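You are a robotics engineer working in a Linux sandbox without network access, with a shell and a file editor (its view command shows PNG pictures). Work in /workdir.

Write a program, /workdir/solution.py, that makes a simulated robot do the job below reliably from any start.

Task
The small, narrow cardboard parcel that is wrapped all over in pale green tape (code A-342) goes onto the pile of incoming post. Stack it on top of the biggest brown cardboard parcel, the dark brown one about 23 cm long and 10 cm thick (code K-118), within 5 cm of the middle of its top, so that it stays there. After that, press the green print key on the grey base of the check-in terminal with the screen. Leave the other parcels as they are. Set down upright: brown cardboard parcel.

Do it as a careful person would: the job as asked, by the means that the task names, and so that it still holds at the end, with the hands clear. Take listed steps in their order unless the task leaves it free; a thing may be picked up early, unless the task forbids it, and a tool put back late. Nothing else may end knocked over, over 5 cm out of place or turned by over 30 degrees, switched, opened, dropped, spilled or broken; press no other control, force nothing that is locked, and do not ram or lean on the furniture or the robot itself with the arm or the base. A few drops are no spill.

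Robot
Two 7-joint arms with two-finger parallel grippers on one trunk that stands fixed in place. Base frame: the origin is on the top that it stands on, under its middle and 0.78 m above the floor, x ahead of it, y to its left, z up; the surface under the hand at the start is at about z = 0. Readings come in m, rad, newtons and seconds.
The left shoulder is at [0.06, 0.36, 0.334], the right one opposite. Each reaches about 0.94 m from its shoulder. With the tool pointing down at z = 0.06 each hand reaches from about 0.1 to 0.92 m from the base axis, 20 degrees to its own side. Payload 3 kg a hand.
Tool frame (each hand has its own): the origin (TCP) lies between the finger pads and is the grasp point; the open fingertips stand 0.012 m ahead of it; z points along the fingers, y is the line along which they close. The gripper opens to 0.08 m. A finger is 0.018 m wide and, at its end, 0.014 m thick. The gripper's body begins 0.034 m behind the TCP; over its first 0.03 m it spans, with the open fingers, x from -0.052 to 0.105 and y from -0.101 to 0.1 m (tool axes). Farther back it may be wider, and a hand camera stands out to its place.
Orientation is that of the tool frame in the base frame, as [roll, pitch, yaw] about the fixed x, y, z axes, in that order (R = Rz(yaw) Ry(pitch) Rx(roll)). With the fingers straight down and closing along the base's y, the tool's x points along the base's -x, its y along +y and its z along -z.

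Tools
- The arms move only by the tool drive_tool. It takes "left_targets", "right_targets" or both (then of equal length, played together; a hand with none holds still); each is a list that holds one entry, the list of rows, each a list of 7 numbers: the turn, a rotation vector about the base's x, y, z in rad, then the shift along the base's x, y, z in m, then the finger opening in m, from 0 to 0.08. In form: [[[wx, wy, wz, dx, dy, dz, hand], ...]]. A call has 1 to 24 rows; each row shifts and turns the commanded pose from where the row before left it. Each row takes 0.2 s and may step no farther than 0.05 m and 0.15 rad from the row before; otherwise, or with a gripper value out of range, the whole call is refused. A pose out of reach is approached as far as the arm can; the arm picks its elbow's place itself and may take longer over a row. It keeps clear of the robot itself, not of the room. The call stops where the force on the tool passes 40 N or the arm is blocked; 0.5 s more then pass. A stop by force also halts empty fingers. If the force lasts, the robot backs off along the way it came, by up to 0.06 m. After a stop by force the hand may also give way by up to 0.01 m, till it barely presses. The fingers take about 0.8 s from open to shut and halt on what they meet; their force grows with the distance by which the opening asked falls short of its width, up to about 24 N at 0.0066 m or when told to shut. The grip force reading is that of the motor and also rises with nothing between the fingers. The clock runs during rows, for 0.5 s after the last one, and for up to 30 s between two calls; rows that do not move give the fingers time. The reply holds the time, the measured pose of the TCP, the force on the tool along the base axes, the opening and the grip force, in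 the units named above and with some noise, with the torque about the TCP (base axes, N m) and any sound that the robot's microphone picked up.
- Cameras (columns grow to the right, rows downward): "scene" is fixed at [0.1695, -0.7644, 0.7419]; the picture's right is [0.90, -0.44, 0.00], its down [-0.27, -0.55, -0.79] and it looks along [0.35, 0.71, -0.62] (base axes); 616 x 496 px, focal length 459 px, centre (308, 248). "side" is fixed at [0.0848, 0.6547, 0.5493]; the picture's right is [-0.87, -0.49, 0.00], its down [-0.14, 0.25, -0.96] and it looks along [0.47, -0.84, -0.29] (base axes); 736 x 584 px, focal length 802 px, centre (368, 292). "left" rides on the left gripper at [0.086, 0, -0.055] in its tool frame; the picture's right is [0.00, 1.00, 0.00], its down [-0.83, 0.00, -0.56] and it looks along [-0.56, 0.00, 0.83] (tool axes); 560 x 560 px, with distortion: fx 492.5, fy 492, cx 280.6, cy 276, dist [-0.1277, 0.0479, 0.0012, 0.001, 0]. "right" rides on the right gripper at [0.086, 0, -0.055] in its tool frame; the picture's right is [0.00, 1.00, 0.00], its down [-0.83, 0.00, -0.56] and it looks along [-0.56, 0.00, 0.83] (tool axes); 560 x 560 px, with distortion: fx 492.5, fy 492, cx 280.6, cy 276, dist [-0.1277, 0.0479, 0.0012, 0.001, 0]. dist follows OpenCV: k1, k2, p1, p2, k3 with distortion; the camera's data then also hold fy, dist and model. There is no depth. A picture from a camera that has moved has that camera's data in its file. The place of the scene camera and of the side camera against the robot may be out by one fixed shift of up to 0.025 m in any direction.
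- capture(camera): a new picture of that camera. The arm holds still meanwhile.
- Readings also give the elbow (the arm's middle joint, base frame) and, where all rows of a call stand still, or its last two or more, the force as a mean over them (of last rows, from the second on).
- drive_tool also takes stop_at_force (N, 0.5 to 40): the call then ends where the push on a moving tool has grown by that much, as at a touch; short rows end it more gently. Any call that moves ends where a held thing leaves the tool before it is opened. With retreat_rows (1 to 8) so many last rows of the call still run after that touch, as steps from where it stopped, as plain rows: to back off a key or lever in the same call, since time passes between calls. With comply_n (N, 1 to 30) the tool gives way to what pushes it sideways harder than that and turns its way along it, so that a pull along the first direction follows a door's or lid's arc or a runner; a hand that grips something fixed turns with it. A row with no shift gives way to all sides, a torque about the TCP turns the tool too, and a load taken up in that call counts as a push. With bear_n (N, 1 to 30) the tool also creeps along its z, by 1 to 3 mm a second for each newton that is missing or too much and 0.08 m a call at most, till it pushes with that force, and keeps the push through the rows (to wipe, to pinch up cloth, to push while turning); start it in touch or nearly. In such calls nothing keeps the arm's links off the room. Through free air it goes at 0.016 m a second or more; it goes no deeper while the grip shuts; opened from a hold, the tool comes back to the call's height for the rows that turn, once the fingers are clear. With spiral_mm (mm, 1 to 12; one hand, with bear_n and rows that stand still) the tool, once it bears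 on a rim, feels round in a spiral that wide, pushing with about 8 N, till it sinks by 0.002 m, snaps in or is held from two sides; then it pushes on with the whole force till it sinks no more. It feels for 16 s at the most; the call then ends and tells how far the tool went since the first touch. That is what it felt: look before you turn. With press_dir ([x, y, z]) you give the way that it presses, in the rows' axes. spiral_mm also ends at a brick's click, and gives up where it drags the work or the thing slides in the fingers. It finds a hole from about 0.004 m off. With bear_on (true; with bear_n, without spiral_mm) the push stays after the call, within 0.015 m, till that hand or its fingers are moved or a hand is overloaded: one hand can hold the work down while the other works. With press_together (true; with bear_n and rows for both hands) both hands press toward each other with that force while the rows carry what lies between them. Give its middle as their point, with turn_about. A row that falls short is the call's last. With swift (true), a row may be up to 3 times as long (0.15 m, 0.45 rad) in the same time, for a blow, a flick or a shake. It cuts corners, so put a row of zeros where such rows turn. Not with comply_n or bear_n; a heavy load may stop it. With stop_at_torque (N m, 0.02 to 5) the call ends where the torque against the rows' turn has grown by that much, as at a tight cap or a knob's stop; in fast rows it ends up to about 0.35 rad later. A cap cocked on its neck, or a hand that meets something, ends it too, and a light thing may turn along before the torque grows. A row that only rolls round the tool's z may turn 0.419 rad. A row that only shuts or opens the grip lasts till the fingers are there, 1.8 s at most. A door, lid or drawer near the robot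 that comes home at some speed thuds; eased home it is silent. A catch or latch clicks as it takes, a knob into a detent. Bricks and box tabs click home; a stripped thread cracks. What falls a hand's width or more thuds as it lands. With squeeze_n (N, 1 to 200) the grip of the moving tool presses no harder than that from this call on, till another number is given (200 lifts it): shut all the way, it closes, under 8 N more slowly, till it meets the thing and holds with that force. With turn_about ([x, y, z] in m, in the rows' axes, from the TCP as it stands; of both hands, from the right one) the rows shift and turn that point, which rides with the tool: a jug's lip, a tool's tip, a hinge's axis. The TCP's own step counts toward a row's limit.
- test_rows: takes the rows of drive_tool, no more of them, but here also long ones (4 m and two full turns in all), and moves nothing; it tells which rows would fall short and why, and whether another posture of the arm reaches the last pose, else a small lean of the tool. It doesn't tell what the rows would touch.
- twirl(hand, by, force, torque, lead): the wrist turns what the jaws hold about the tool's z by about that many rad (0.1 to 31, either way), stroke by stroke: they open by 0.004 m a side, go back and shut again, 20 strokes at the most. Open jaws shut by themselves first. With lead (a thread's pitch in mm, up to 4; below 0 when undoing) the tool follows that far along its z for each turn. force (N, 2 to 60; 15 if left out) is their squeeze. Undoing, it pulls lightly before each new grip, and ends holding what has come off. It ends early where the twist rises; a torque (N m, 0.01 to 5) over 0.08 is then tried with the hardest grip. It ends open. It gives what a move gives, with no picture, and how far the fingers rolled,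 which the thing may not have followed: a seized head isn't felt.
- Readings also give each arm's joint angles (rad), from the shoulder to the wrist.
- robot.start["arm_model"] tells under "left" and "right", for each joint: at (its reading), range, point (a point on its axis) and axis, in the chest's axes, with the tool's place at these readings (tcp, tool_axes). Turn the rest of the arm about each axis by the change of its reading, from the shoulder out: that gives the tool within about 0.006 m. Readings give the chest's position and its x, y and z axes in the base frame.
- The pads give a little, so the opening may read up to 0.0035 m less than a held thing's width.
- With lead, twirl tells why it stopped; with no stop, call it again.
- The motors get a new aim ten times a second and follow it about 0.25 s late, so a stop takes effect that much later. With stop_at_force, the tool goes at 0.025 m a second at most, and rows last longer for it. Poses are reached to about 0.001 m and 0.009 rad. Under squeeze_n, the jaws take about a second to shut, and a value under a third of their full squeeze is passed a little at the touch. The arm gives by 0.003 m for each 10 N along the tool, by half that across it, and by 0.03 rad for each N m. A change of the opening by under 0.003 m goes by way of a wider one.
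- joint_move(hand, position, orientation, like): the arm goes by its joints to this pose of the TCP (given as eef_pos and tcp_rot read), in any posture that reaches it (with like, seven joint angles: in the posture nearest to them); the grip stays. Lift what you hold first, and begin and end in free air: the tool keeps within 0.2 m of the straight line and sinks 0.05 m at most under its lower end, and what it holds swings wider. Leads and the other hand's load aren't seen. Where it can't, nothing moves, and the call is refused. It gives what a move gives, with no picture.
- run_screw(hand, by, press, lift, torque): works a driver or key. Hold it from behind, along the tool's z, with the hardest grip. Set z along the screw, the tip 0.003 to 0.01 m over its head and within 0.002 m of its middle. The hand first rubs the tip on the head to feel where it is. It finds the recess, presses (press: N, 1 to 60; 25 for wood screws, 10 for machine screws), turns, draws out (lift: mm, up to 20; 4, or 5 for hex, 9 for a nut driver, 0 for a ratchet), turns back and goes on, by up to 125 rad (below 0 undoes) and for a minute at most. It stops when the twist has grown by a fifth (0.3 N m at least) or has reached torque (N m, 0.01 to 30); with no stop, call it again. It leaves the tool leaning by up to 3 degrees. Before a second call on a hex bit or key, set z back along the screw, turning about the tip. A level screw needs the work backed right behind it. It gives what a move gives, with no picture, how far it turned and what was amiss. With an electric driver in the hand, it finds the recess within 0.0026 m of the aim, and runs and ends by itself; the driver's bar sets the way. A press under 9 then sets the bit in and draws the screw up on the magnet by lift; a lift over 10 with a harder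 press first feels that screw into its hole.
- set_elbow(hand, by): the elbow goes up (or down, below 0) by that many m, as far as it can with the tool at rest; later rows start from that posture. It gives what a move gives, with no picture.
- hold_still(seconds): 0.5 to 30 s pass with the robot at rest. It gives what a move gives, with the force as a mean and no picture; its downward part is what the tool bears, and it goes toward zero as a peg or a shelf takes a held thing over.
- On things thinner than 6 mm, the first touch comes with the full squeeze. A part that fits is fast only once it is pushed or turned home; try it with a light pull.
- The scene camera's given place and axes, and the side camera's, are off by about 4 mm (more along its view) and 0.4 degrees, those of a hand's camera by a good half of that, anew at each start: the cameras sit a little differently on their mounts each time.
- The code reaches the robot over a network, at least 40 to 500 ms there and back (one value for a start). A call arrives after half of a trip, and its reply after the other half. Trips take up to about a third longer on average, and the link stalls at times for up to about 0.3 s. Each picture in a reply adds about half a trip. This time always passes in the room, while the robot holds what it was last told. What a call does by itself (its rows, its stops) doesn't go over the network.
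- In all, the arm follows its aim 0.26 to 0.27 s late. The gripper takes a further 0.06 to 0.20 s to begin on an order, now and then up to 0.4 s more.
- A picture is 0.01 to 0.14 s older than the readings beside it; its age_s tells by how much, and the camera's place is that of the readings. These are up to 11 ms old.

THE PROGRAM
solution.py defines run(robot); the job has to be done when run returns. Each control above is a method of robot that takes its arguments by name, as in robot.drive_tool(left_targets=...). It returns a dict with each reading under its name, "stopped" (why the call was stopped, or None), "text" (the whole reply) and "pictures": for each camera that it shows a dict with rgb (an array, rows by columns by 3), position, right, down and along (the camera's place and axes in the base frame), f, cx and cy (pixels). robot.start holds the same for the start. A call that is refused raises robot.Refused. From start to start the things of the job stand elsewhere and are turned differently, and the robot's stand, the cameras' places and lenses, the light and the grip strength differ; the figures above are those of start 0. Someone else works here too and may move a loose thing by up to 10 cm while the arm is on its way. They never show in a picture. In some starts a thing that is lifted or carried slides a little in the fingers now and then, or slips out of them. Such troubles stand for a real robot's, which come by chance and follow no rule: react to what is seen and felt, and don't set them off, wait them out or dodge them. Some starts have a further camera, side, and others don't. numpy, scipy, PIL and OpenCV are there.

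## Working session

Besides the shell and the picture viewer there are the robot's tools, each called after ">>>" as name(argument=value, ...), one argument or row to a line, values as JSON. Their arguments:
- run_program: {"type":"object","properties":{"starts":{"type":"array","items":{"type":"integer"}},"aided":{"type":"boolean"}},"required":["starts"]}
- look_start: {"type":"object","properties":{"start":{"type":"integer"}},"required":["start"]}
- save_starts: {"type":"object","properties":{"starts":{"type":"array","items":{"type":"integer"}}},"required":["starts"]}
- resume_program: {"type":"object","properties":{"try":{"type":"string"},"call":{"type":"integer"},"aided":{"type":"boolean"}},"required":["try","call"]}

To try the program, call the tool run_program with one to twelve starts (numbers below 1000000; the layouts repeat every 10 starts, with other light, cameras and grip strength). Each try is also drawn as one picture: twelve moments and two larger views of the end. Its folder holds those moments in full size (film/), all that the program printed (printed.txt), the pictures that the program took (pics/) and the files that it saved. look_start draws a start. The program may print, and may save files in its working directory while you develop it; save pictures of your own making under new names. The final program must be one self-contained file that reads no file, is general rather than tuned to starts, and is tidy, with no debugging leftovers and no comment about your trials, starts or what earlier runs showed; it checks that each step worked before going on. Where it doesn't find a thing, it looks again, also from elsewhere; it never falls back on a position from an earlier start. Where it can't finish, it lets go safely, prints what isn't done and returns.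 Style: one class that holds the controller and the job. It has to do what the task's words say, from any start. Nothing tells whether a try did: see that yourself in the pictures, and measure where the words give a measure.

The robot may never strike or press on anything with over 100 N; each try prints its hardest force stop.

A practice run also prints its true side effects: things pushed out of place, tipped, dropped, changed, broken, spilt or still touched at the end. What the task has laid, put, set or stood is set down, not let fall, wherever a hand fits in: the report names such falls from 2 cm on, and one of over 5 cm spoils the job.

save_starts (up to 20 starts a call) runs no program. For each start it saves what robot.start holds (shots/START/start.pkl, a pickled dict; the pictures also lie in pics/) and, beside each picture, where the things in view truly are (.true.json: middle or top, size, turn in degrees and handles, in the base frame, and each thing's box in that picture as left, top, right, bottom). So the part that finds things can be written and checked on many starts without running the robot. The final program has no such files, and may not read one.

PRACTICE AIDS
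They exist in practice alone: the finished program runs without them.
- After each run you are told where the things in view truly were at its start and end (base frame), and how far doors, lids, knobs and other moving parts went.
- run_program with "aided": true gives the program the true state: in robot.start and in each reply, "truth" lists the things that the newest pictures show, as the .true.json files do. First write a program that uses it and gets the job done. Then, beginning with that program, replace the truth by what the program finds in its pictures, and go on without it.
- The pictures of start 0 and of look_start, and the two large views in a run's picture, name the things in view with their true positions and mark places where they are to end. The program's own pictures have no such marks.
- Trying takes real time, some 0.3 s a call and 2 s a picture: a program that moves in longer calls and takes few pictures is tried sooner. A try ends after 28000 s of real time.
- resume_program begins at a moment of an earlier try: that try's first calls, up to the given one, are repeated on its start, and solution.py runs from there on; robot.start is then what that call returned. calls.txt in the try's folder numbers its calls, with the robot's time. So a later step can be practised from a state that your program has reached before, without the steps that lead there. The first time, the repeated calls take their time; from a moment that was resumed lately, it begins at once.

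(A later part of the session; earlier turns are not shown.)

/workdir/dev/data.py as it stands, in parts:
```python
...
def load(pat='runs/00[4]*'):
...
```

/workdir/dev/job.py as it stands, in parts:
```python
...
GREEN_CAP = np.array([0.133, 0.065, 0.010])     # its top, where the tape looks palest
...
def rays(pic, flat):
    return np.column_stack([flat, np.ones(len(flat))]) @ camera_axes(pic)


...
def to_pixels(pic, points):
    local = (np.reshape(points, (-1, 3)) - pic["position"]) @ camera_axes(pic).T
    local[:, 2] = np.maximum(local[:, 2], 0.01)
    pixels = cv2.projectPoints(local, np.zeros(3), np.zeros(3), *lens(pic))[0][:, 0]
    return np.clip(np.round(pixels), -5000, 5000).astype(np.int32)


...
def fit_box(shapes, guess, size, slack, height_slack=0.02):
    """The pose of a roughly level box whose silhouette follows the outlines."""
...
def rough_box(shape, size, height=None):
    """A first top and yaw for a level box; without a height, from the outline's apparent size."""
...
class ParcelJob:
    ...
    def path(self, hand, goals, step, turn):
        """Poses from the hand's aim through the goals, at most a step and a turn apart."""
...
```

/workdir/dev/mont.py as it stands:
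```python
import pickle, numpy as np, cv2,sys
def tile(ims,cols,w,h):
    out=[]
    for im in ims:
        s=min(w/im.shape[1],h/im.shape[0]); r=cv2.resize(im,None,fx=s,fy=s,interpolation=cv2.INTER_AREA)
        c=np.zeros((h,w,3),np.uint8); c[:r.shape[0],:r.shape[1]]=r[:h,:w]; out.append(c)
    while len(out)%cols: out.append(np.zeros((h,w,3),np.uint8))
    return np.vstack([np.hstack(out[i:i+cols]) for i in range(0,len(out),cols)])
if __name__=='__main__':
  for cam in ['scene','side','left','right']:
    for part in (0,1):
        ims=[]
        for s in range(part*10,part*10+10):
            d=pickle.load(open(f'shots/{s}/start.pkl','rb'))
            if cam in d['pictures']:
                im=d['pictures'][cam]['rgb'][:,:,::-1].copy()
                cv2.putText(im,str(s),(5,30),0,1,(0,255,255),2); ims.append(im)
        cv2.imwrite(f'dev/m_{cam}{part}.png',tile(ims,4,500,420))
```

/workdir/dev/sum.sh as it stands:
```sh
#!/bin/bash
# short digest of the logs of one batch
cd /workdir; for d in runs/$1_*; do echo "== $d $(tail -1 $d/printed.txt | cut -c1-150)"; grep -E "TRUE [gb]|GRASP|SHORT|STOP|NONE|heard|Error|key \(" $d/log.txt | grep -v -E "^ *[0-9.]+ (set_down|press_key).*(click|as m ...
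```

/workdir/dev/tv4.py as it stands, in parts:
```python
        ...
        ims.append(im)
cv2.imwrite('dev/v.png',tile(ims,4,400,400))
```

>>> run_program(
  starts=[0,1,2,7,8],
  aided=true,
)

```text
start 0: the program ran to its end; ended at 199 s after 150 calls; force stops 0; side effects: none; picture: runs/010_start0/film.png
truly, at the start (base frame, m): cardboard parcel middle [0.32, -0.404, 0.036], turned -75.0 degrees; cardboard parcel middle [0.607, 0.177, 0.196], turned -105.0 degrees; print key middle [0.532, -0.195, 0.049], slid to -0.0 (shut 0.0, open 0.003); feed key middle [0.555, -0.55, 0.08], slid to -0.0 (shut 0.0, open 0.003); printer lid middle [0.639, -0.52, 0.085], turned to -0.0 degrees (shut 0.0, open 105.0); parcel terminal plug middle [0.77, -0.43, 0.16], turned -90.0 degrees; large padded mailer middle [0.584, 0.204, 0.122], turned -95.0 degrees; padded mailer middle [0.609, 0.172, 0.118], turned -95.0 degrees; mode dial middle [0.548, -0.312, 0.054], turned to -40.0 degrees (shut -40.0, open 40.0); label printer middle [0.61, -0.52, 0.039], turned -90.0 degrees; parcel scale middle [0.345, -0.69, 0.19], turned -90.0 degrees; label printer plug middle [0.77, -0.67, 0.16], turned -90.0 degrees
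truly, at the end (base frame, m): cardboard parcel middle [0.606, 0.173, 0.273], turned -105.0 degrees; cardboard parcel middle [0.607, 0.177, 0.196], turned -105.0 degrees; print key middle [0.532, -0.195, 0.049], slid to -0.0 (shut 0.0, open 0.003); large padded mailer middle [0.584, 0.204, 0.122], turned -95.0 degrees; padded mailer middle [0.609, 0.172, 0.118], turned -95.0 degrees; mode dial middle [0.548, -0.312, 0.054], turned to -40.0 degrees (shut -40.0, open 40.0); dark mailing bag middle [0.52, 0.256, 0.087], turned -74.0 degrees; undo key middle [0.532, -0.242, 0.049], slid to -0.0 (shut 0.0, open 0.003)
truly, parts that move: print key slides from 0 (shut) to 3 (open) mm: -0 at the start, -0 to 3 on the way, -0 at the end; feed key slides from 0 (shut) to 3 (open) mm: -0 at the start, -0 to -0 on the way, -0 at the end; printer lid turns from 0 (shut) to 105 (open) degrees: -0 at the start, -0 to -0 on the way, -0 at the end; mode dial turns from -40 (shut) to 40 (open) degrees: -40 at the start, -40 to -40 on the way, -40 at the end; undo key slides from 0 (shut) to 3 (open) mm: -0 at the start, -0 to -0 on the way, -0 at the end; terminal power switch turns from -12 (shut) to 12 (open) degrees: 12 at the start, 12 to 12 on the way, 12 at the end
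Done: the green parcel stands on the brown one and the print key was pressed.

start 1: the program ran to its end; ended at 311 s after 204 calls; force stops 0; side effects: none; picture: runs/010_start1/film.png
truly, at the start (base frame, m): cardboard parcel middle [0.234, -0.271, 0.036], turned -159.0 degrees; cardboard parcel middle [0.607, 0.227, 0.196], turned -105.0 degrees; print key middle [0.532, -0.145, 0.049], slid to -0.0 (shut 0.0, open 0.003); large padded mailer middle [0.584, 0.254, 0.122], turned -95.0 degrees; padded mailer middle [0.609, 0.222, 0.118], turned -95.0 degrees; mode dial middle [0.548, -0.262, 0.054], turned to -40.0 degrees (shut -40.0, open 40.0); undo key middle [0.532, -0.192, 0.049], slid to -0.0 (shut 0.0, open 0.003); cardboard parcel middle [0.702, 0.115, 0.056], turned -86.0 degrees; terminal power switch middle [0.536, -0.08, 0.048], turned to 12.0 degrees (shut -12.0, open 12.0); scanner plug middle [0.635, -0.085, 0.069], turned -90.0 degrees; parcel terminal plug middle [0.77, -0.38, 0.16], turned -90.0 degrees; dark mailing bag middle [0.52, 0.306, 0.087], turned -74.0 degrees; feed key middle [0.555, -0.5, 0.08], slid to -0.0 (shut 0.0, open 0.003); printer lid middle [0.639, -0.47, 0.085], turned to -0.0 degrees (shut 0.0, open 105.0); cardboard parcel middle [0.589, 0.306, 0.035], turned -76.0 degrees
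truly, at the end (base frame, m): cardboard parcel middle [0.603, 0.223, 0.273], turned -105.0 degrees; cardboard parcel middle [0.607, 0.227, 0.196], turned -105.0 degrees; print key middle [0.532, -0.145, 0.049], slid to -0.0 (shut 0.0, open 0.003); large padded mailer middle [0.584, 0.254, 0.122], turned -95.0 degrees; padded mailer middle [0.609, 0.222, 0.118], turned -95.0 degrees; mode dial middle [0.548, -0.262, 0.054], turned to -40.0 degrees (shut -40.0, open 40.0); dark mailing bag middle [0.52, 0.306, 0.087], turned -74.0 degrees; undo key middle [0.532, -0.192, 0.049], slid to -0.0 (shut 0.0, open 0.003)
truly, parts that move: print key slides from 0 (shut) to 3 (open) mm: -0 at the start, -0 to 3 on the way, -0 at the end; mode dial turns from -40 (shut) to 40 (open) degrees: -40 at the start, -40 to -40 on the way, -40 at the end; undo key slides from 0 (shut) to 3 (open) mm: -0 at the start, -0 to -0 on the way, -0 at the end; terminal power switch turns from -12 (shut) to 12 (open) degrees: 12 at the start, 12 to 12 on the way, 12 at the end; feed key slides from 0 (shut) to 3 (open) mm: -0 at the start, -0 to -0 on the way, -0 at the end; printer lid turns from 0 (shut) to 105 (open) degrees: -0 at the start, -0 to -0 on the way, -0 at the end
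Done: the green parcel stands on the brown one and the print key was pressed.

start 2: the program ran to its end; ended at 84 s after 43 calls; force stops 0; side effects: none; picture: runs/010_start2/film.png
truly, at the start (base frame, m): cardboard parcel middle [0.26, -0.291, 0.036], turned 102.0 degrees; cardboard parcel middle [0.607, 0.227, 0.196], turned -105.0 degrees; print key middle [0.532, -0.145, 0.049], slid to -0.0 (shut 0.0, open 0.003); parcel terminal plug middle [0.77, -0.38, 0.16], turned -90.0 degrees; mode dial middle [0.548, -0.262, 0.054], turned to -40.0 degrees (shut -40.0, open 40.0); printer lid middle [0.639, -0.47, 0.085], turned to -0.0 degrees (shut 0.0, open 105.0); undo key middle [0.532, -0.192, 0.049], slid to -0.0 (shut 0.0, open 0.003); large padded mailer middle [0.584, 0.254, 0.122], turned -95.0 degrees; feed key middle [0.555, -0.5, 0.08], slid to -0.0 (shut 0.0, open 0.003); padded mailer middle [0.609, 0.222, 0.118], turned -95.0 degrees; scanner plug middle [0.635, -0.085, 0.069], turned -90.0 degrees; label printer middle [0.61, -0.47, 0.039], turned -90.0 degrees; parcel terminal cord middle [0.733, -0.366, 0.04]
truly, at the end (base frame, m): cardboard parcel middle [0.602, 0.224, 0.273], turned -105.0 degrees; cardboard parcel middle [0.607, 0.227, 0.196], turned -106.0 degrees; print key middle [0.532, -0.145, 0.049], slid to -0.0 (shut 0.0, open 0.003); large padded mailer middle [0.584, 0.254, 0.122], turned -95.0 degrees; padded mailer middle [0.609, 0.222, 0.118], turned -95.0 degrees; mode dial middle [0.548, -0.262, 0.054], turned to -40.0 degrees (shut -40.0, open 40.0); dark mailing bag middle [0.52, 0.306, 0.087], turned -74.0 degrees; undo key middle [0.532, -0.192, 0.049], slid to -0.0 (shut 0.0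, open 0.003)
truly, parts that move: print key slides from 0 (shut) to 3 (open) mm: -0 at the start, -0 to 3 on the way, -0 at the end; mode dial turns from -40 (shut) to 40 (open) degrees: -40 at the start, -40 to -40 on the way, -40 at the end; printer lid turns from 0 (shut) to 105 (open) degrees: -0 at the start, -0 to -0 on the way, -0 at the end; undo key slides from 0 (shut) to 3 (open) mm: -0 at the start, -0 to -0 on the way, -0 at the end; feed key slides from 0 (shut) to 3 (open) mm: -0 at the start, -0 to -0 on the way, -0 at the end; terminal power switch turns from -12 (shut) to 12 (open) degrees: 12 at the start, 12 to 12 on the way, 12 at the end
Done: the green parcel stands on the brown one and the print key was pressed.

start 7: the program ran to its end; ended at 186 s after 106 calls; force stops 0; side effects: none; picture: runs/010_start7/film.png
truly, at the start (base frame, m): cardboard parcel middle [0.285, -0.417, 0.036], turned 138.0 degrees; cardboard parcel middle [0.607, 0.227, 0.196], turned -105.0 degrees; print key middle [0.532, -0.145, 0.049], slid to -0.0 (shut 0.0, open 0.003); large padded mailer middle [0.584, 0.254, 0.122], turned -95.0 degrees; mode dial middle [0.548, -0.262, 0.054], turned to -40.0 degrees (shut -40.0, open 40.0)
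truly, at the end (base frame, m): cardboard parcel middle [0.603, 0.225, 0.273], turned -105.0 degrees; cardboard parcel middle [0.607, 0.227, 0.196], turned -105.0 degrees; print key middle [0.532, -0.145, 0.049], slid to -0.0 (shut 0.0, open 0.003); large padded mailer middle [0.584, 0.254, 0.122], turned -95.0 degrees; padded mailer middle [0.609, 0.222, 0.118], turned -95.0 degrees; mode dial middle [0.548, -0.262, 0.054], turned to -40.0 degrees (shut -40.0, open 40.0); dark mailing bag middle [0.52, 0.306, 0.087], turned -74.0 degrees; undo key middle [0.532, -0.192, 0.049], slid to -0.0 (shut 0.0, open 0.003)
truly, parts that move: print key slides from 0 (shut) to 3 (open) mm: -0 at the start, -0 to 3 on the way, -0 at the end; mode dial turns from -40 (shut) to 40 (open) degrees: -40 at the start, -40 to -40 on the way, -40 at the end; undo key slides from 0 (shut) to 3 (open) mm: -0 at the start, -0 to -0 on the way, -0 at the end; feed key slides from 0 (shut) to 3 (open) mm: -0 at the start, -0 to -0 on the way, -0 at the end; terminal power switch turns from -12 (shut) to 12 (open) degrees: 12 at the start, 12 to 12 on the way, 12 at the end; printer lid turns from 0 (shut) to 105 (open) degrees: -0 at the start, -0 to -0 on the way, -0 at the end; parcel scale tare button slides from 0 (shut) to 2 (open) mm: -0 at the start, -0 to -0 on the way, -0 at the end
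Done: the green parcel stands on the brown one and the print key was pressed.

start 8: the program ran to its end; ended at 44 s after 119 calls; force stops 0; side effects: none; picture: runs/010_start8/film.png
truly, at the start (base frame, m): cardboard parcel middle [0.216, -0.212, 0.036], turned -166.0 degrees; cardboard parcel middle [0.607, 0.277, 0.196], turned -105.0 degrees; print key middle [0.532, -0.095, 0.049], slid to -0.0 (shut 0.0, open 0.003); large padded mailer middle [0.584, 0.304, 0.122], turned -95.0 degrees; padded mailer middle [0.609, 0.272, 0.118], turned -95.0 degrees; mode dial middle [0.548, -0.212, 0.054], turned to -40.0 degrees (shut -40.0, open 40.0); dark mailing bag middle [0.52, 0.356, 0.087], turned -74.0 degrees; undo key middle [0.532, -0.142, 0.049], slid to -0.0 (shut 0.0, open 0.003); parcel terminal plug middle [0.77, -0.33, 0.16], turned -90.0 degrees; feed key middle [0.555, -0.45, 0.08], slid to -0.0 (shut 0.0, open 0.003); printer lid middle [0.639, -0.42, 0.085], turned to -0.0 degrees (shut 0.0, open 105.0); cardboard parcel middle [0.589, 0.356, 0.035], turned -76.0 degrees; cardboard parcel middle [0.702, 0.165, 0.056], turned -86.0 degrees; label printer middle [0.61, -0.42, 0.039], turned -90.0 degrees; terminal power switch middle [0.536, -0.03, 0.048], turned to 12.0 degrees (shut -12.0, open 12.0); scanner plug middle [0.635, -0.035, 0.069], turned -90.0 degrees
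truly, at the end (base frame, m): cardboard parcel middle [0.206, -0.298, 0.036], turned -166.0 degrees; cardboard parcel middle [0.607, 0.277, 0.196], turned -105.0 degrees; print key middle [0.532, -0.095, 0.049], slid to -0.0 (shut 0.0, open 0.003); large padded mailer middle [0.584, 0.304, 0.122], turned -95.0 degrees; padded mailer middle [0.609, 0.272, 0.118], turned -95.0 degrees; dark mailing bag middle [0.52, 0.356, 0.087], turned -74.0 degrees; rubber stamp middle [0.31, -0.86, 0.129], turned -80.0 degrees
truly, parts that move: print key slides from 0 (shut) to 3 (open) mm: -0 at the start, -0 to -0 on the way, -0 at the end; mode dial turns from -40 (shut) to 40 (open) degrees: -40 at the start, -40 to -40 on the way, -40 at the end; undo key slides from 0 (shut) to 3 (open) mm: -0 at the start, -0 to -0 on the way, -0 at the end; feed key slides from 0 (shut) to 3 (open) mm: -0 at the start, -0 to -0 on the way, -0 at the end; printer lid turns from 0 (shut) to 105 (open) degrees: -0 at the start, -0 to -0 on the way, -0 at the end; terminal power switch turns from -12 (shut) to 12 (open) degrees: 12 at the start, 12 to 12 on the way, 12 at the end
Not done: stack the green parcel on the brown one; press the print key (no hand can grasp the green parcel where it stands).
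```

```bash
cd /workdir && dev/sum.sh 010
```

```text
== runs/010_start0 Done: the green parcel stands on the brown one and the print key was pressed.
  TRUE g [0.32, -0.404, 0.036] -75.0 0
  TRUE b [0.607, 0.177, 0.196] -105.0 3
  GRASP {'right', 0.27, -0.3, 0.0, 0.0, 4.03} tests 8
  TRUE g [0.268, -0.436, 0.035] -74.0 0
  see_green NONE
  TRUE g [0.262, -0.439, 0.036] -74.0 0
  GRASP {'right', 0.28, -0.3, 0.0, 0.0, 4.77} tests 12
  SHORT of (0.259 -0.441 0.053 0.290 -0.300) at (0.272 -0.436 0.097 0.289 -0.300) ["right hand out of reach, approached as far as the arm can: row 3 (
  GRASP {'right', 0.3, -0.3, 0.03, 0.0, 5.11} tests 18
  SHORT of (0.344 -0.233 0.018 0.288 -0.300) at (0.345 -0.233 0.054 0.288 -0.302) 
  TRUE g [0.327, -0.238, 0.036] -74.0 0
  GRASP {'left', 0.28, 0.0, 0.0, 1.0, 0.43} tests 1
 93.8 put_on_pile l 4 (0.325 -0.241 0.128) w 0.0000 STOP  4 (left hand): the held thing left the tool
  SHORT of (0.325 -0.240 0.124 0.281 0.000) at (0.325 -0.241 0.128 0.280 0.000) 
  TRUE g [0.327, -0.242, 0.036] -74.0 0
  GRASP {'left', 0.28, 0.0, 0.0, 1.0, 0.43} tests 1
127.4 put_on_pile l 20 (0.361 -0.030 0.326) w 0.0003 heard: thud STOP  12 (left hand): the held thing left the tool
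  SHORT of (0.604 0.174 0.315 -0.262 0.000) at (0.361 -0.030 0.326 0.255 0.006) 
  TRUE g [0.336, -0.073, 0.04] -71.0 0
  GRASP {'left', 0.33, 0.0, 0.0, 1.0, 2.07} tests 1
  TRUE g [0.606, 0.175, 0.31] -105.0 0
  TRUE g [0.606, 0.173, 0.273] -105.0 3
  see_brown NONE
  measure_brown NONE
  key (0.529 -0.197 0.048) ERR (-2.8 -1.7 -6.5)
== runs/010_start1 Done: the green parcel stands on the brown one and the print key was pressed.
  TRUE g [0.234, -0.271, 0.036] -159.0 0
  TRUE b [0.607, 0.227, 0.196] -105.0 3
  GRASP {'left', -1.2, 0.3, -0.05, 0.0, 6.6} tests 40
  SHORT of (0.301 -0.194 0.018 -1.183 0.300) at (0.302 -0.194 0.054 -1.185 0.299) 
  TRUE g [0.323, -0.245, 0.036] -158.0 0
  GRASP {'left', -1.18, 0.0, 0.0, 1.0, 0.0} tests 1
 70.9 put_on_pile l 4 (0.324 -0.246 0.125) w 0.0000 STOP  4 (left hand): the held thing left the tool
  SHORT of (0.322 -0.245 0.125 -1.182 0.000) at (0.324 -0.246 0.125 -1.184 0.000) 
  GRASP {'left', -1.17, 0.0, 0.0, 1.0, 0.0} tests 1
103.9 put_on_pile l 20 (0.331 -0.200 0.174) w 0.0000 STOP  4 (left hand): the held thing left the tool
  SHORT of (0.604 0.225 0.322 -0.264 0.000) at (0.331 -0.200 0.174 -1.177 0.007) 
  GRASP {'left', -1.17, 0.0, 0.0, 1.0, 0.0} tests 1
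136.6 put_on_pile l 4 (0.323 -0.248 0.124) w 0.0003 STOP  4 (left hand): the held thing left the tool
  SHORT of (0.323 -0.247 0.125 -1.178 0.000) at (0.323 -0.248 0.124 -1.182 -0.002) 
  TRUE g [0.312, -0.252, 0.036] -157.0 0
  GRASP {'left', -1.17, 0.0, 0.0, 1.0, 0.0} tests 1
169.0 put_on_pile l 4 (0.310 -0.252 0.126) w 0.0000 STOP  4 (left hand): the held thing left the tool
  SHORT of (0.312 -0.253 0.125 -1.173 0.000) at (0.310 -0.252 0.126 -1.173 0.005) 
  SHORT of (0.420 -0.300 0.470 0.000 -0.550) at (0.420 -0.293 0.474 0.002 -0.553) []
  GRASP {'left', -1.17, 0.0, 0.0, 1.0, 0.0} tests 1
200.0 put_on_pile l 4 (0.314 -0.254 0.124) w 0.0000 STOP  4 (left hand): the held thing left the tool
  SHORT of (0.311 -0.253 0.125 -1.170 0.000) at (0.314 -0.254 0.124 -1.171 -0.002) 
  GRASP {'left', -1.15, 0.0, 0.0, 1.0, 0.01} tests 1
232.7 put_on_pile l 20 (0.318 -0.235 0.146) w 0.0001 STOP  3 (left hand): the held thing left the tool
  SHORT of (0.604 0.225 0.322 -0.264 0.000) at (0.318 -0.235 0.146 -1.144 0.005) 
  TRUE g [0.333, -0.247, 0.036] -153.0 0
  GRASP {'left', -1.1, 0.0, 0.0, 1.0, 0.01} tests 1
  TRUE g [0.605, 0.225, 0.312] -105.0 0
  TRUE g [0.603, 0.223, 0.273] -105.0 3
  key (0.531 -0.144 0.050) ERR (-1.1 0.6 -3.6)
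== runs/010_start2 Done: the green parcel stands on the brown one and the print key was pressed.
  TRUE g [0.26, -0.291, 0.036] 102.0 0
  TRUE b [0.607, 0.227, 0.196] -105.0 3
  GRASP {'left', -2.93, 0.0, 0.0, 1.0, 0.49} tests 1
  TRUE g [0.603, 0.226, 0.312] -105.0 0
  TRUE g [0.602, 0.224, 0.273] -105.0 3
  key (0.528 -0.143 0.049) ERR (-4.1 1.5 -5.0)
== runs/010_start7 Done: the green parcel stands on the brown one and the print key was pressed.
  TRUE g [0.285, -0.417, 0.036] 138.0 0
  TRUE b [0.607, 0.227, 0.196] -105.0 3
  GRASP {'left', -2.28, 0.3, 0.0, 1.0, 1.86} tests 3
  TRUE g [0.335, -0.436, 0.036] 138.0 0
  see_green NONE
  GRASP {'right', -2.29, 0.0, 0.0, 0.0, 4.94} tests 6
  SHORT of (0.320 -0.240 0.010 -2.294 0.000) at (0.320 -0.240 0.045 -2.297 0.002) 
  TRUE g [0.319, -0.241, 0.036] 139.0 0
  GRASP {'left', -2.29, 0.0, 0.0, 1.0, 0.34} tests 1
  see_green NONE
  GRASP {'left', -2.29, 0.0, 0.0, 1.0, 0.34} tests 1
  see_green NONE
  GRASP {'left', -2.29, 0.0, 0.0, 1.0, 0.34} tests 1
  see_green NONE
  GRASP {'left', -2.29, 0.0, 0.0, 1.0, 0.34} tests 1
  TRUE g [0.603, 0.226, 0.314] -105.0 0
  TRUE g [0.603, 0.225, 0.273] -105.0 3
  key (0.530 -0.149 0.050) ERR (-2.4 -4.4 -4.1)
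== runs/010_start8 Not done: stack the green parcel on the brown one; press the print key (no hand can grasp the green parcel where it stands).
  TRUE g [0.216, -0.212, 0.036] -166.0 0
  TRUE b [0.607, 0.277, 0.196] -105.0 3
  GRASP {'left', -1.32, 0.0, 0.0, 1.0, 0.67} tests 1
  TRUE g [0.209, -0.271, 0.036] -166.0 0
  TRUE g [0.206, -0.298, 0.036] -166.0 0
```

```bash
cd /workdir && grep -E "set_fingers l|put_on|pick l|TRUE g" runs/010_start1/log.txt | sed -E 's/ q \([^)]*\)//; s/stopped in row//; s/; the comm.*//' | cut -c1-170; echo; grep -E "set_fingers [lr]|put_on|pick [lr]|TRUE g" runs/010_start0/log.txt | sed -E 's/ q \([^)]*\)//; s/stopped in row//; s/; the comm.*//' | cut -c1-170;  python3 - <<'E'
import pickle
for r in '01278':
    sh=pickle.load(open(f'/workdir/runs/010_start{r}/shots.pkl','rb')); print(r,list(sh[0][4].keys()) if r=='0' else '',[ (s[4]['left_finger_force']) for s in sh if s[0]=='watch_brown'])
E
```

```text
  TRUE g [0.234, -0.271, 0.036] -159.0 0
 29.4 pick l 1 (0.207 -0.204 0.106) w 0.0801 F (-0.1 0.4 -0.5) T (0.00 -0.01 0.02) 
 32.3 pick l 11 (0.212 -0.221 0.053) w 0.0801 F (-0.7 -0.4 0.4) T (0.07 0.01 -0.01) 
 34.1 set_fingers l 1 (0.212 -0.221 0.053) w 0.0669 F (-0.7 0.1 0.4) T (-0.01 0.01 -0.05) 
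 35.2 put_on_desk l 2 (0.212 -0.219 0.075) w 0.0669 F (0.8 -0.1 -2.2) T (0.11 0.06 -0.03) 
 37.1 put_on_desk l 6 (0.302 -0.194 0.073) w 0.0669 F (0.3 0.1 -2.4) T (0.13 0.06 -0.01) 
 40.1 set_fingers l 1 (0.303 -0.195 0.054) w 0.0802 F (0.6 -0.2 0.3) T (-0.02 0.02 0.01) 
  TRUE g [0.323, -0.245, 0.036] -158.0 0
 63.9 pick l 1 (0.321 -0.244 0.097) w 0.0802 F (-0.3 0.6 -0.8) T (0.01 0.03 -0.01) 
 67.0 pick l 12 (0.323 -0.245 0.044) w 0.0802 F (-0.1 0.4 -0.1) T (-0.02 -0.01 0.00) 
 68.8 set_fingers l 1 (0.323 -0.245 0.044) w 0.0670 F (-0.3 0.7 -0.5) T (-0.12 -0.04 0.00) 
 70.9 put_on_pile l 4 (0.324 -0.246 0.125) w 0.0000 F (-0.2 -0.6 0.2) T (0.01 0.03 0.01) STOP  4 (left hand): the held thing left the tool
 73.9 set_fingers l 1 (0.323 -0.245 0.165) w 0.0799 F (1.0 -0.5 -0.3) T (-0.02 0.03 -0.01) 
 96.2 pick l 1 (0.324 -0.248 0.099) w 0.0799 F (0.3 -0.3 0.2) T (0.02 0.03 0.00) 
 99.3 pick l 12 (0.324 -0.248 0.044) w 0.0799 F (0.1 0.7 -0.2) T (0.02 0.01 0.00) 
100.9 set_fingers l 1 (0.324 -0.248 0.044) w 0.0669 F (-0.2 0.6 2.1) T (0.14 -0.10 -0.03) 
102.5 put_on_pile l 4 (0.324 -0.247 0.125) w 0.0664 F (-0.1 0.6 -2.3) T (-0.01 0.03 0.06) 
103.9 put_on_pile l 20 (0.331 -0.200 0.174) w 0.0000 F (-0.5 -0.3 -0.1) T (0.03 -0.01 0.01) STOP  4 (left hand): the held thing left the tool
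106.9 set_fingers l 1 (0.330 -0.202 0.213) w 0.0795 F (0.0 0.1 0.0) T (0.05 -0.01 0.02) 
129.3 pick l 1 (0.323 -0.247 0.098) w 0.0795 F (0.5 1.0 -0.1) T (0.01 -0.01 -0.02) 
132.3 pick l 11 (0.323 -0.247 0.043) w 0.0795 F (-0.3 0.5 0.2) T (-0.01 -0.01 0.02) 
134.1 set_fingers l 1 (0.323 -0.247 0.043) w 0.0670 F (-0.4 -0.1 0.6) T (0.03 -0.01 0.00) 
136.6 put_on_pile l 4 (0.323 -0.248 0.124) w 0.0003 F (-0.6 0.3 0.0) T (0.00 0.00 0.00) STOP  4 (left hand): the held thing left the tool
139.6 set_fingers l 1 (0.325 -0.248 0.165) w 0.0799 F (-0.8 0.2 0.0) T (0.00 -0.06 0.02) 
  TRUE g [0.312, -0.252, 0.036] -157.0 0
161.5 pick l 1 (0.311 -0.253 0.101) w 0.0799 F (0.4 0.5 -0.7) T (0.03 0.00 0.01) 
165.2 pick l 11 (0.312 -0.251 0.045) w 0.0799 F (0.0 0.2 -0.2) T (0.02 -0.01 0.04) 
166.8 set_fingers l 1 (0.312 -0.251 0.045) w 0.0666 F (-0.2 0.7 -0.2) T (-0.08 0.00 -0.01) 
169.0 put_on_pile l 4 (0.310 -0.252 0.126) w 0.0000 F (-0.2 -0.8 0.9) T (0.01 -0.02 0.01) STOP  4 (left hand): the held thing left the tool
171.9 set_fingers l 1 (0.311 -0.251 0.164) w 0.0799 F (-0.2 1.2 0.4) T (0.01 0.00 -0.02) 
193.0 pick l 1 (0.312 -0.253 0.099) w 0.0799 F (-0.2 -0.1 0.8) T (0.00 -0.01 0.02) 
196.0 pick l 11 (0.312 -0.254 0.043) w 0.0799 F (-0.3 0.4 -0.2) T (-0.02 0.02 0.01) 
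197.8 set_fingers l 1 (0.312 -0.254 0.043) w 0.0670 F (-0.8 0.7 0.4) T (-0.08 -0.07 0.01) 
200.0 put_on_pile l 4 (0.314 -0.254 0.124) w 0.0000 F (0.3 0.4 -0.5) T (-0.04 0.02 0.01) STOP  4 (left hand): the held thing left the tool
203.0 set_fingers l 1 (0.315 -0.253 0.165) w 0.0796 F (-0.1 0.5 1.0) T (-0.01 -0.01 -0.04) 
225.3 pick l 1 (0.315 -0.255 0.101) w 0.0796 F (0.0 0.5 -0.9) T (0.02 0.00 0.00) 
228.2 pick l 11 (0.313 -0.254 0.045) w 0.0796 F (-0.1 0.4 0.5) T (0.03 0.00 -0.02) 
230.0 set_fingers l 1 (0.313 -0.254 0.045) w 0.0669 F (0.5 -0.8 -1.7) T (-0.05 0.01 0.05) 
231.6 put_on_pile l 4 (0.312 -0.254 0.126) w 0.0678 F (1.6 -0.2 0.0) T (-0.03 0.05 -0.02) 
232.7 put_on_pile l 20 (0.318 -0.235 0.146) w 0.0001 F (1.9 -0.7 1.5) T (0.03 0.18 0.00) STOP  3 (left hand): the held thing left the tool
235.7 set_fingers l 1 (0.315 -0.235 0.186) w 0.0799 F (0.5 0.4 0.1) T (-0.03 -0.03 -0.01) 
  TRUE g [0.333, -0.247, 0.036] -153.0 0
256.7 pick l 1 (0.329 -0.245 0.099) w 0.0799 F (0.3 -0.2 0.7) T (-0.05 0.02 0.02) 
259.6 pick l 11 (0.331 -0.247 0.044) w 0.0799 F (0.0 0.5 -0.3) T (0.00 -0.04 -0.01) 
261.4 set_fingers l 1 (0.332 -0.247 0.044) w 0.0671 F (-0.3 0.4 0.3) T (-0.01 -0.04 0.03) 
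262.9 put_on_pile l 4 (0.331 -0.247 0.124) w 0.0671 F (0.2 -0.4 -1.9) T (0.00 0.01 -0.02) 
267.7 put_on_pile l 20 (0.544 0.163 0.321) w 0.0671 F (-0.4 -0.1 -2.6) T (0.02 0.02 0.03) 
269.0 put_on_pile l 3 (0.604 0.226 0.320) w 0.0671 F (0.4 0.0 -1.7) T (-0.02 0.00 -0.04) 
  TRUE g [0.605, 0.225, 0.312] -105.0 0
277.2 set_fingers l 1 (0.603 0.225 0.284) w 0.0800 F (0.3 0.3 -0.1) T (-0.02 0.01 -0.03) 
  TRUE g [0.603, 0.223, 0.273] -105.0 3

  TRUE g [0.32, -0.404, 0.036] -75.0 0
  TRUE g [0.268, -0.436, 0.035] -74.0 0
  TRUE g [0.262, -0.439, 0.036] -74.0 0
 34.7 pick r 1 (0.273 -0.435 0.106) w 0.0802 F (-0.6 0.1 0.3) T (-0.01 -0.02 -0.04) 
 35.9 pick r 11 (0.272 -0.436 0.097) w 0.0802 F (-1.1 0.0 0.7) T (-0.01 -0.02 -0.01) 
 57.6 pick r 1 (0.296 -0.430 0.107) w 0.0802 F (-0.5 0.0 -0.4) T (0.01 0.00 0.00) 
 60.7 pick r 12 (0.281 -0.436 0.054) w 0.0802 F (-0.7 0.1 0.1) T (-0.01 0.00 0.00) 
 62.4 set_fingers r 1 (0.281 -0.436 0.054) w 0.0670 F (0.8 0.5 -0.4) T (-0.11 0.00 0.10) 
 64.1 put_on_desk r 2 (0.280 -0.436 0.075) w 0.0670 F (-0.2 -0.2 -2.8) T (-0.04 -0.04 0.00) 
 67.1 put_on_desk r 12 (0.346 -0.232 0.076) w 0.0670 F (0.4 0.5 -3.6) T (0.03 -0.04 0.00) 
 70.2 set_fingers r 1 (0.345 -0.233 0.054) w 0.0801 F (0.5 0.1 -0.8) T (0.02 -0.03 0.00) 
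  TRUE g [0.327, -0.238, 0.036] -74.0 0
 87.2 pick l 1 (0.325 -0.241 0.101) w 0.0802 F (0.1 -1.0 -0.2) T (0.03 0.01 0.01) 
 90.0 pick l 11 (0.325 -0.240 0.046) w 0.0802 F (0.4 -0.1 -0.7) T (0.02 0.00 -0.01) 
 91.8 set_fingers l 1 (0.325 -0.240 0.046) w 0.0672 F (-0.9 -0.1 0.8) T (0.02 -0.05 -0.06) 
 93.8 put_on_pile l 4 (0.325 -0.241 0.128) w 0.0000 F (0.2 -0.4 0.2) T (-0.04 0.00 0.02) STOP  4 (left hand): the held thing left the tool
 96.7 set_fingers l 1 (0.325 -0.241 0.167) w 0.0800 F (-0.3 0.1 0.1) T (0.03 0.00 -0.01) 
  TRUE g [0.327, -0.242, 0.036] -74.0 0
117.8 pick l 1 (0.325 -0.243 0.100) w 0.0800 F (-0.4 0.5 -0.2) T (0.00 0.01 0.00) 
121.4 pick l 11 (0.325 -0.244 0.044) w 0.0800 F (-0.2 -0.7 0.4) T (0.03 0.03 0.03) 
122.8 set_fingers l 1 (0.325 -0.244 0.044) w 0.0668 F (0.1 0.8 0.9) T (0.00 0.03 -0.03) 
124.4 put_on_pile l 4 (0.326 -0.244 0.124) w 0.0668 F (0.5 -0.2 -1.9) T (-0.01 0.01 0.02) 
127.4 put_on_pile l 20 (0.361 -0.030 0.326) w 0.0003 F (-0.2 0.5 -0.8) T (-0.01 0.00 0.00) heard: thud STOP  12 (left hand): the held thing left the tool
130.3 set_fingers l 1 (0.359 -0.030 0.367) w 0.0802 F (0.4 -0.3 -0.3) T (-0.01 0.03 -0.01) 
  TRUE g [0.336, -0.073, 0.04] -71.0 0
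149.5 pick l 1 (0.334 -0.075 0.100) w 0.0802 F (-0.1 1.0 0.3) T (0.01 -0.02 -0.01) 
152.3 pick l 11 (0.335 -0.076 0.046) w 0.0802 F (-0.2 0.7 1.2) T (0.01 -0.02 0.03) 
154.1 set_fingers l 1 (0.334 -0.076 0.046) w 0.0669 F (0.1 0.8 -0.3) T (0.01 0.02 0.00) 
155.7 put_on_pile l 5 (0.335 -0.075 0.126) w 0.0669 F (0.6 -0.3 -2.0) T (0.01 0.00 -0.01) 
160.2 put_on_pile l 19 (0.603 0.174 0.315) w 0.0669 F (-0.4 -0.4 -1.4) T (-0.02 0.03 -0.04) 
  TRUE g [0.606, 0.175, 0.31] -105.0 0
167.8 set_fingers l 1 (0.603 0.175 0.281) w 0.0802 F (-0.3 0.5 0.3) T (0.02 0.01 -0.03) 
  TRUE g [0.606, 0.173, 0.273] -105.0 3
185.5 set_fingers r 1 (0.496 -0.193 0.161) w 0.0000 F (0.2 -0.1 0.6) T (0.01 -0.01 -0.01) 
195.4 set_fingers r 1 (0.489 -0.197 0.220) w 0.0800 F (-0.6 0.3 -0.3) T (0.00 0.04 -0.02) 
0 ['stopped', 'time_s', 'left_eef_pos', 'left_tcp_rot', 'left_wrist_force', 'left_ft_torque', 'left_gripper_width', 'left_finger_force', 'left_joint angles', 'left_elbow', 'right_eef_pos', 'right_tcp_rot', 'right_wrist_force', 'right_ft_torque', 'right_gripper_width', 'right_finger_force', 'right_joint angles', 'right_elbow', "left joints allow a turn about the tool's z of", 'chest position', 'chest axes'] [23.9]
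1  [30.7]
2  [41.3]
7  [43.7]
8  []
```

View /workdir/runs/010_start1/film.png

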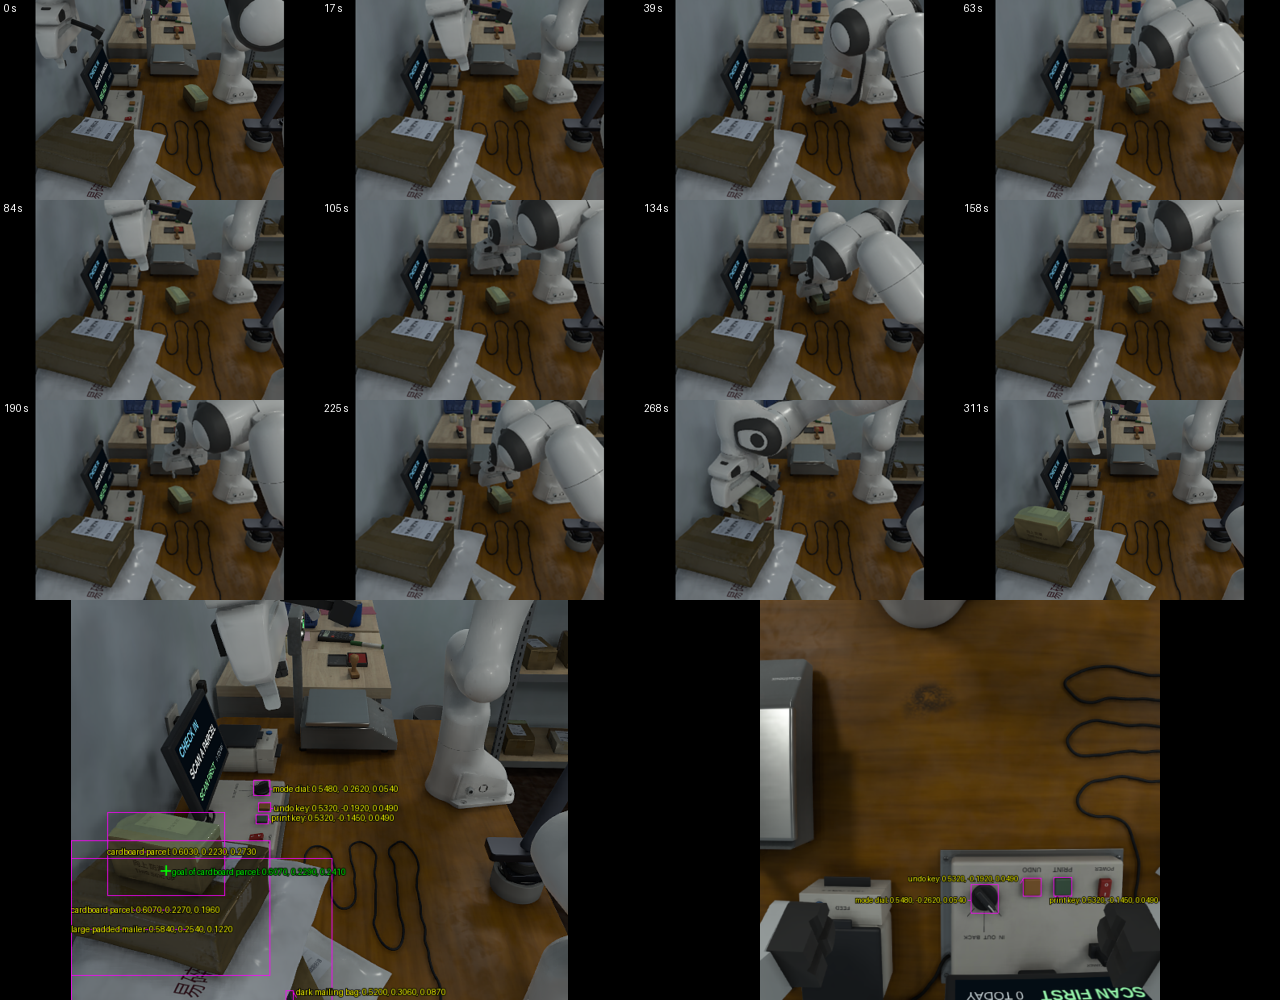

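```bash
cd /workdir && grep -B3 "NONE" runs/010_start7/log.txt runs/010_start0/log.txt | grep -E "look |NONE" | cut -c1-100; cat > dev/vs.py <<'E'
# usage: vs.py mode run:idx ...   (mode g / b / n)
import sys; sys.path.insert(0,'dev'); sys.path.insert(0,'.')
from data import *; from job import *
ims=[]
for a in sys.argv[2:]:
    r,i=a.split(':'); sh=pickle.load(open(f'runs/{r}/shots.pkl','rb'))
    for i in map(int,i.split(',')):
        pic=sh[i][2]; im=np.clip(pic['rgb'][:,:,::-1]*1.3,0,255).astype(np.uint8)
        os_={'g':green_outlines,'b':brown_outlines,'n':lambda p:[]}[sys.argv[1]](pic)
        for o in os_:
            for u in to_pixels(pic,pic['position']+rays(pic,o.edge)): cv2.circle(im,tuple(map(int,u)),3,(0,0,255),-1)
            if sys.argv[1]=='g':
                b=fit_box([o],rough_box(o,GREEN_CAP),GREEN_CAP,.0015); print(r,i,np.round(b.top,3),round(b.misfit*1e3,1),round(b.filled,2),round(o.share,2))
        cv2.putText(im,f'{r[4:]}:{i}',(5,25),0,.8,(0,255,255),2); ims.append(im)
cv2.imwrite('dev/v.png',tile(ims,min(4,len(ims)),350,350))
E
```

```text
runs/010_start7/log.txt-  look l close_in #5
runs/010_start7/log.txt:  see_green NONE
runs/010_start7/log.txt-  look l close_in #10
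runs/010_start7/log.txt:  see_green NONE
runs/010_start7/log.txt-  look l close_in #12
runs/010_start7/log.txt:  see_green NONE
runs/010_start7/log.txt-  look l close_in #14
runs/010_start7/log.txt:  see_green NONE
runs/010_start0/log.txt-  look r close_in #5
runs/010_start0/log.txt:  see_green NONE
runs/010_start0/log.txt:  see_brown NONE
runs/010_start0/log.txt:  measure_brown NONE
```

```bash
cd /workdir && grep "look l view_pile" runs/010_start0/log.txt; python3 dev/vs.py g 010_start7:4,5,10,12,16 010_start0:5 010_start0:19,20
```

```text
  look l view_pile #1
  look l view_pile #2
  look l view_pile #22
  look l view_pile #23
010_start7 4 [ 0.283 -0.417  0.073] 1.1 0.99 1.0
010_start7 10 [ 0.318 -0.238  0.069] 4.1 0.91 1.0
010_start7 10 [ 0.449 -0.138  0.232] 0.6 0.0 1.0
010_start7 12 [ 0.317 -0.238  0.069] 4.2 0.91 1.0
010_start7 12 [ 0.451 -0.135  0.234] 0.5 0.0 1.0
010_start7 16 [ 0.317 -0.238  0.069] 4.1 0.92 1.0
010_start7 16 [ 0.317 -0.239  0.07 ] 4.6 0.92 1.0
010_start0 5 [ 0.263 -0.437  0.071] 0.7 0.48 0.74
010_start0 19 [ 0.335 -0.075  0.072] 0.8 0.99 1.0
010_start0 20 [ 0.336 -0.074  0.071] 0.8 0.99 1.0
```

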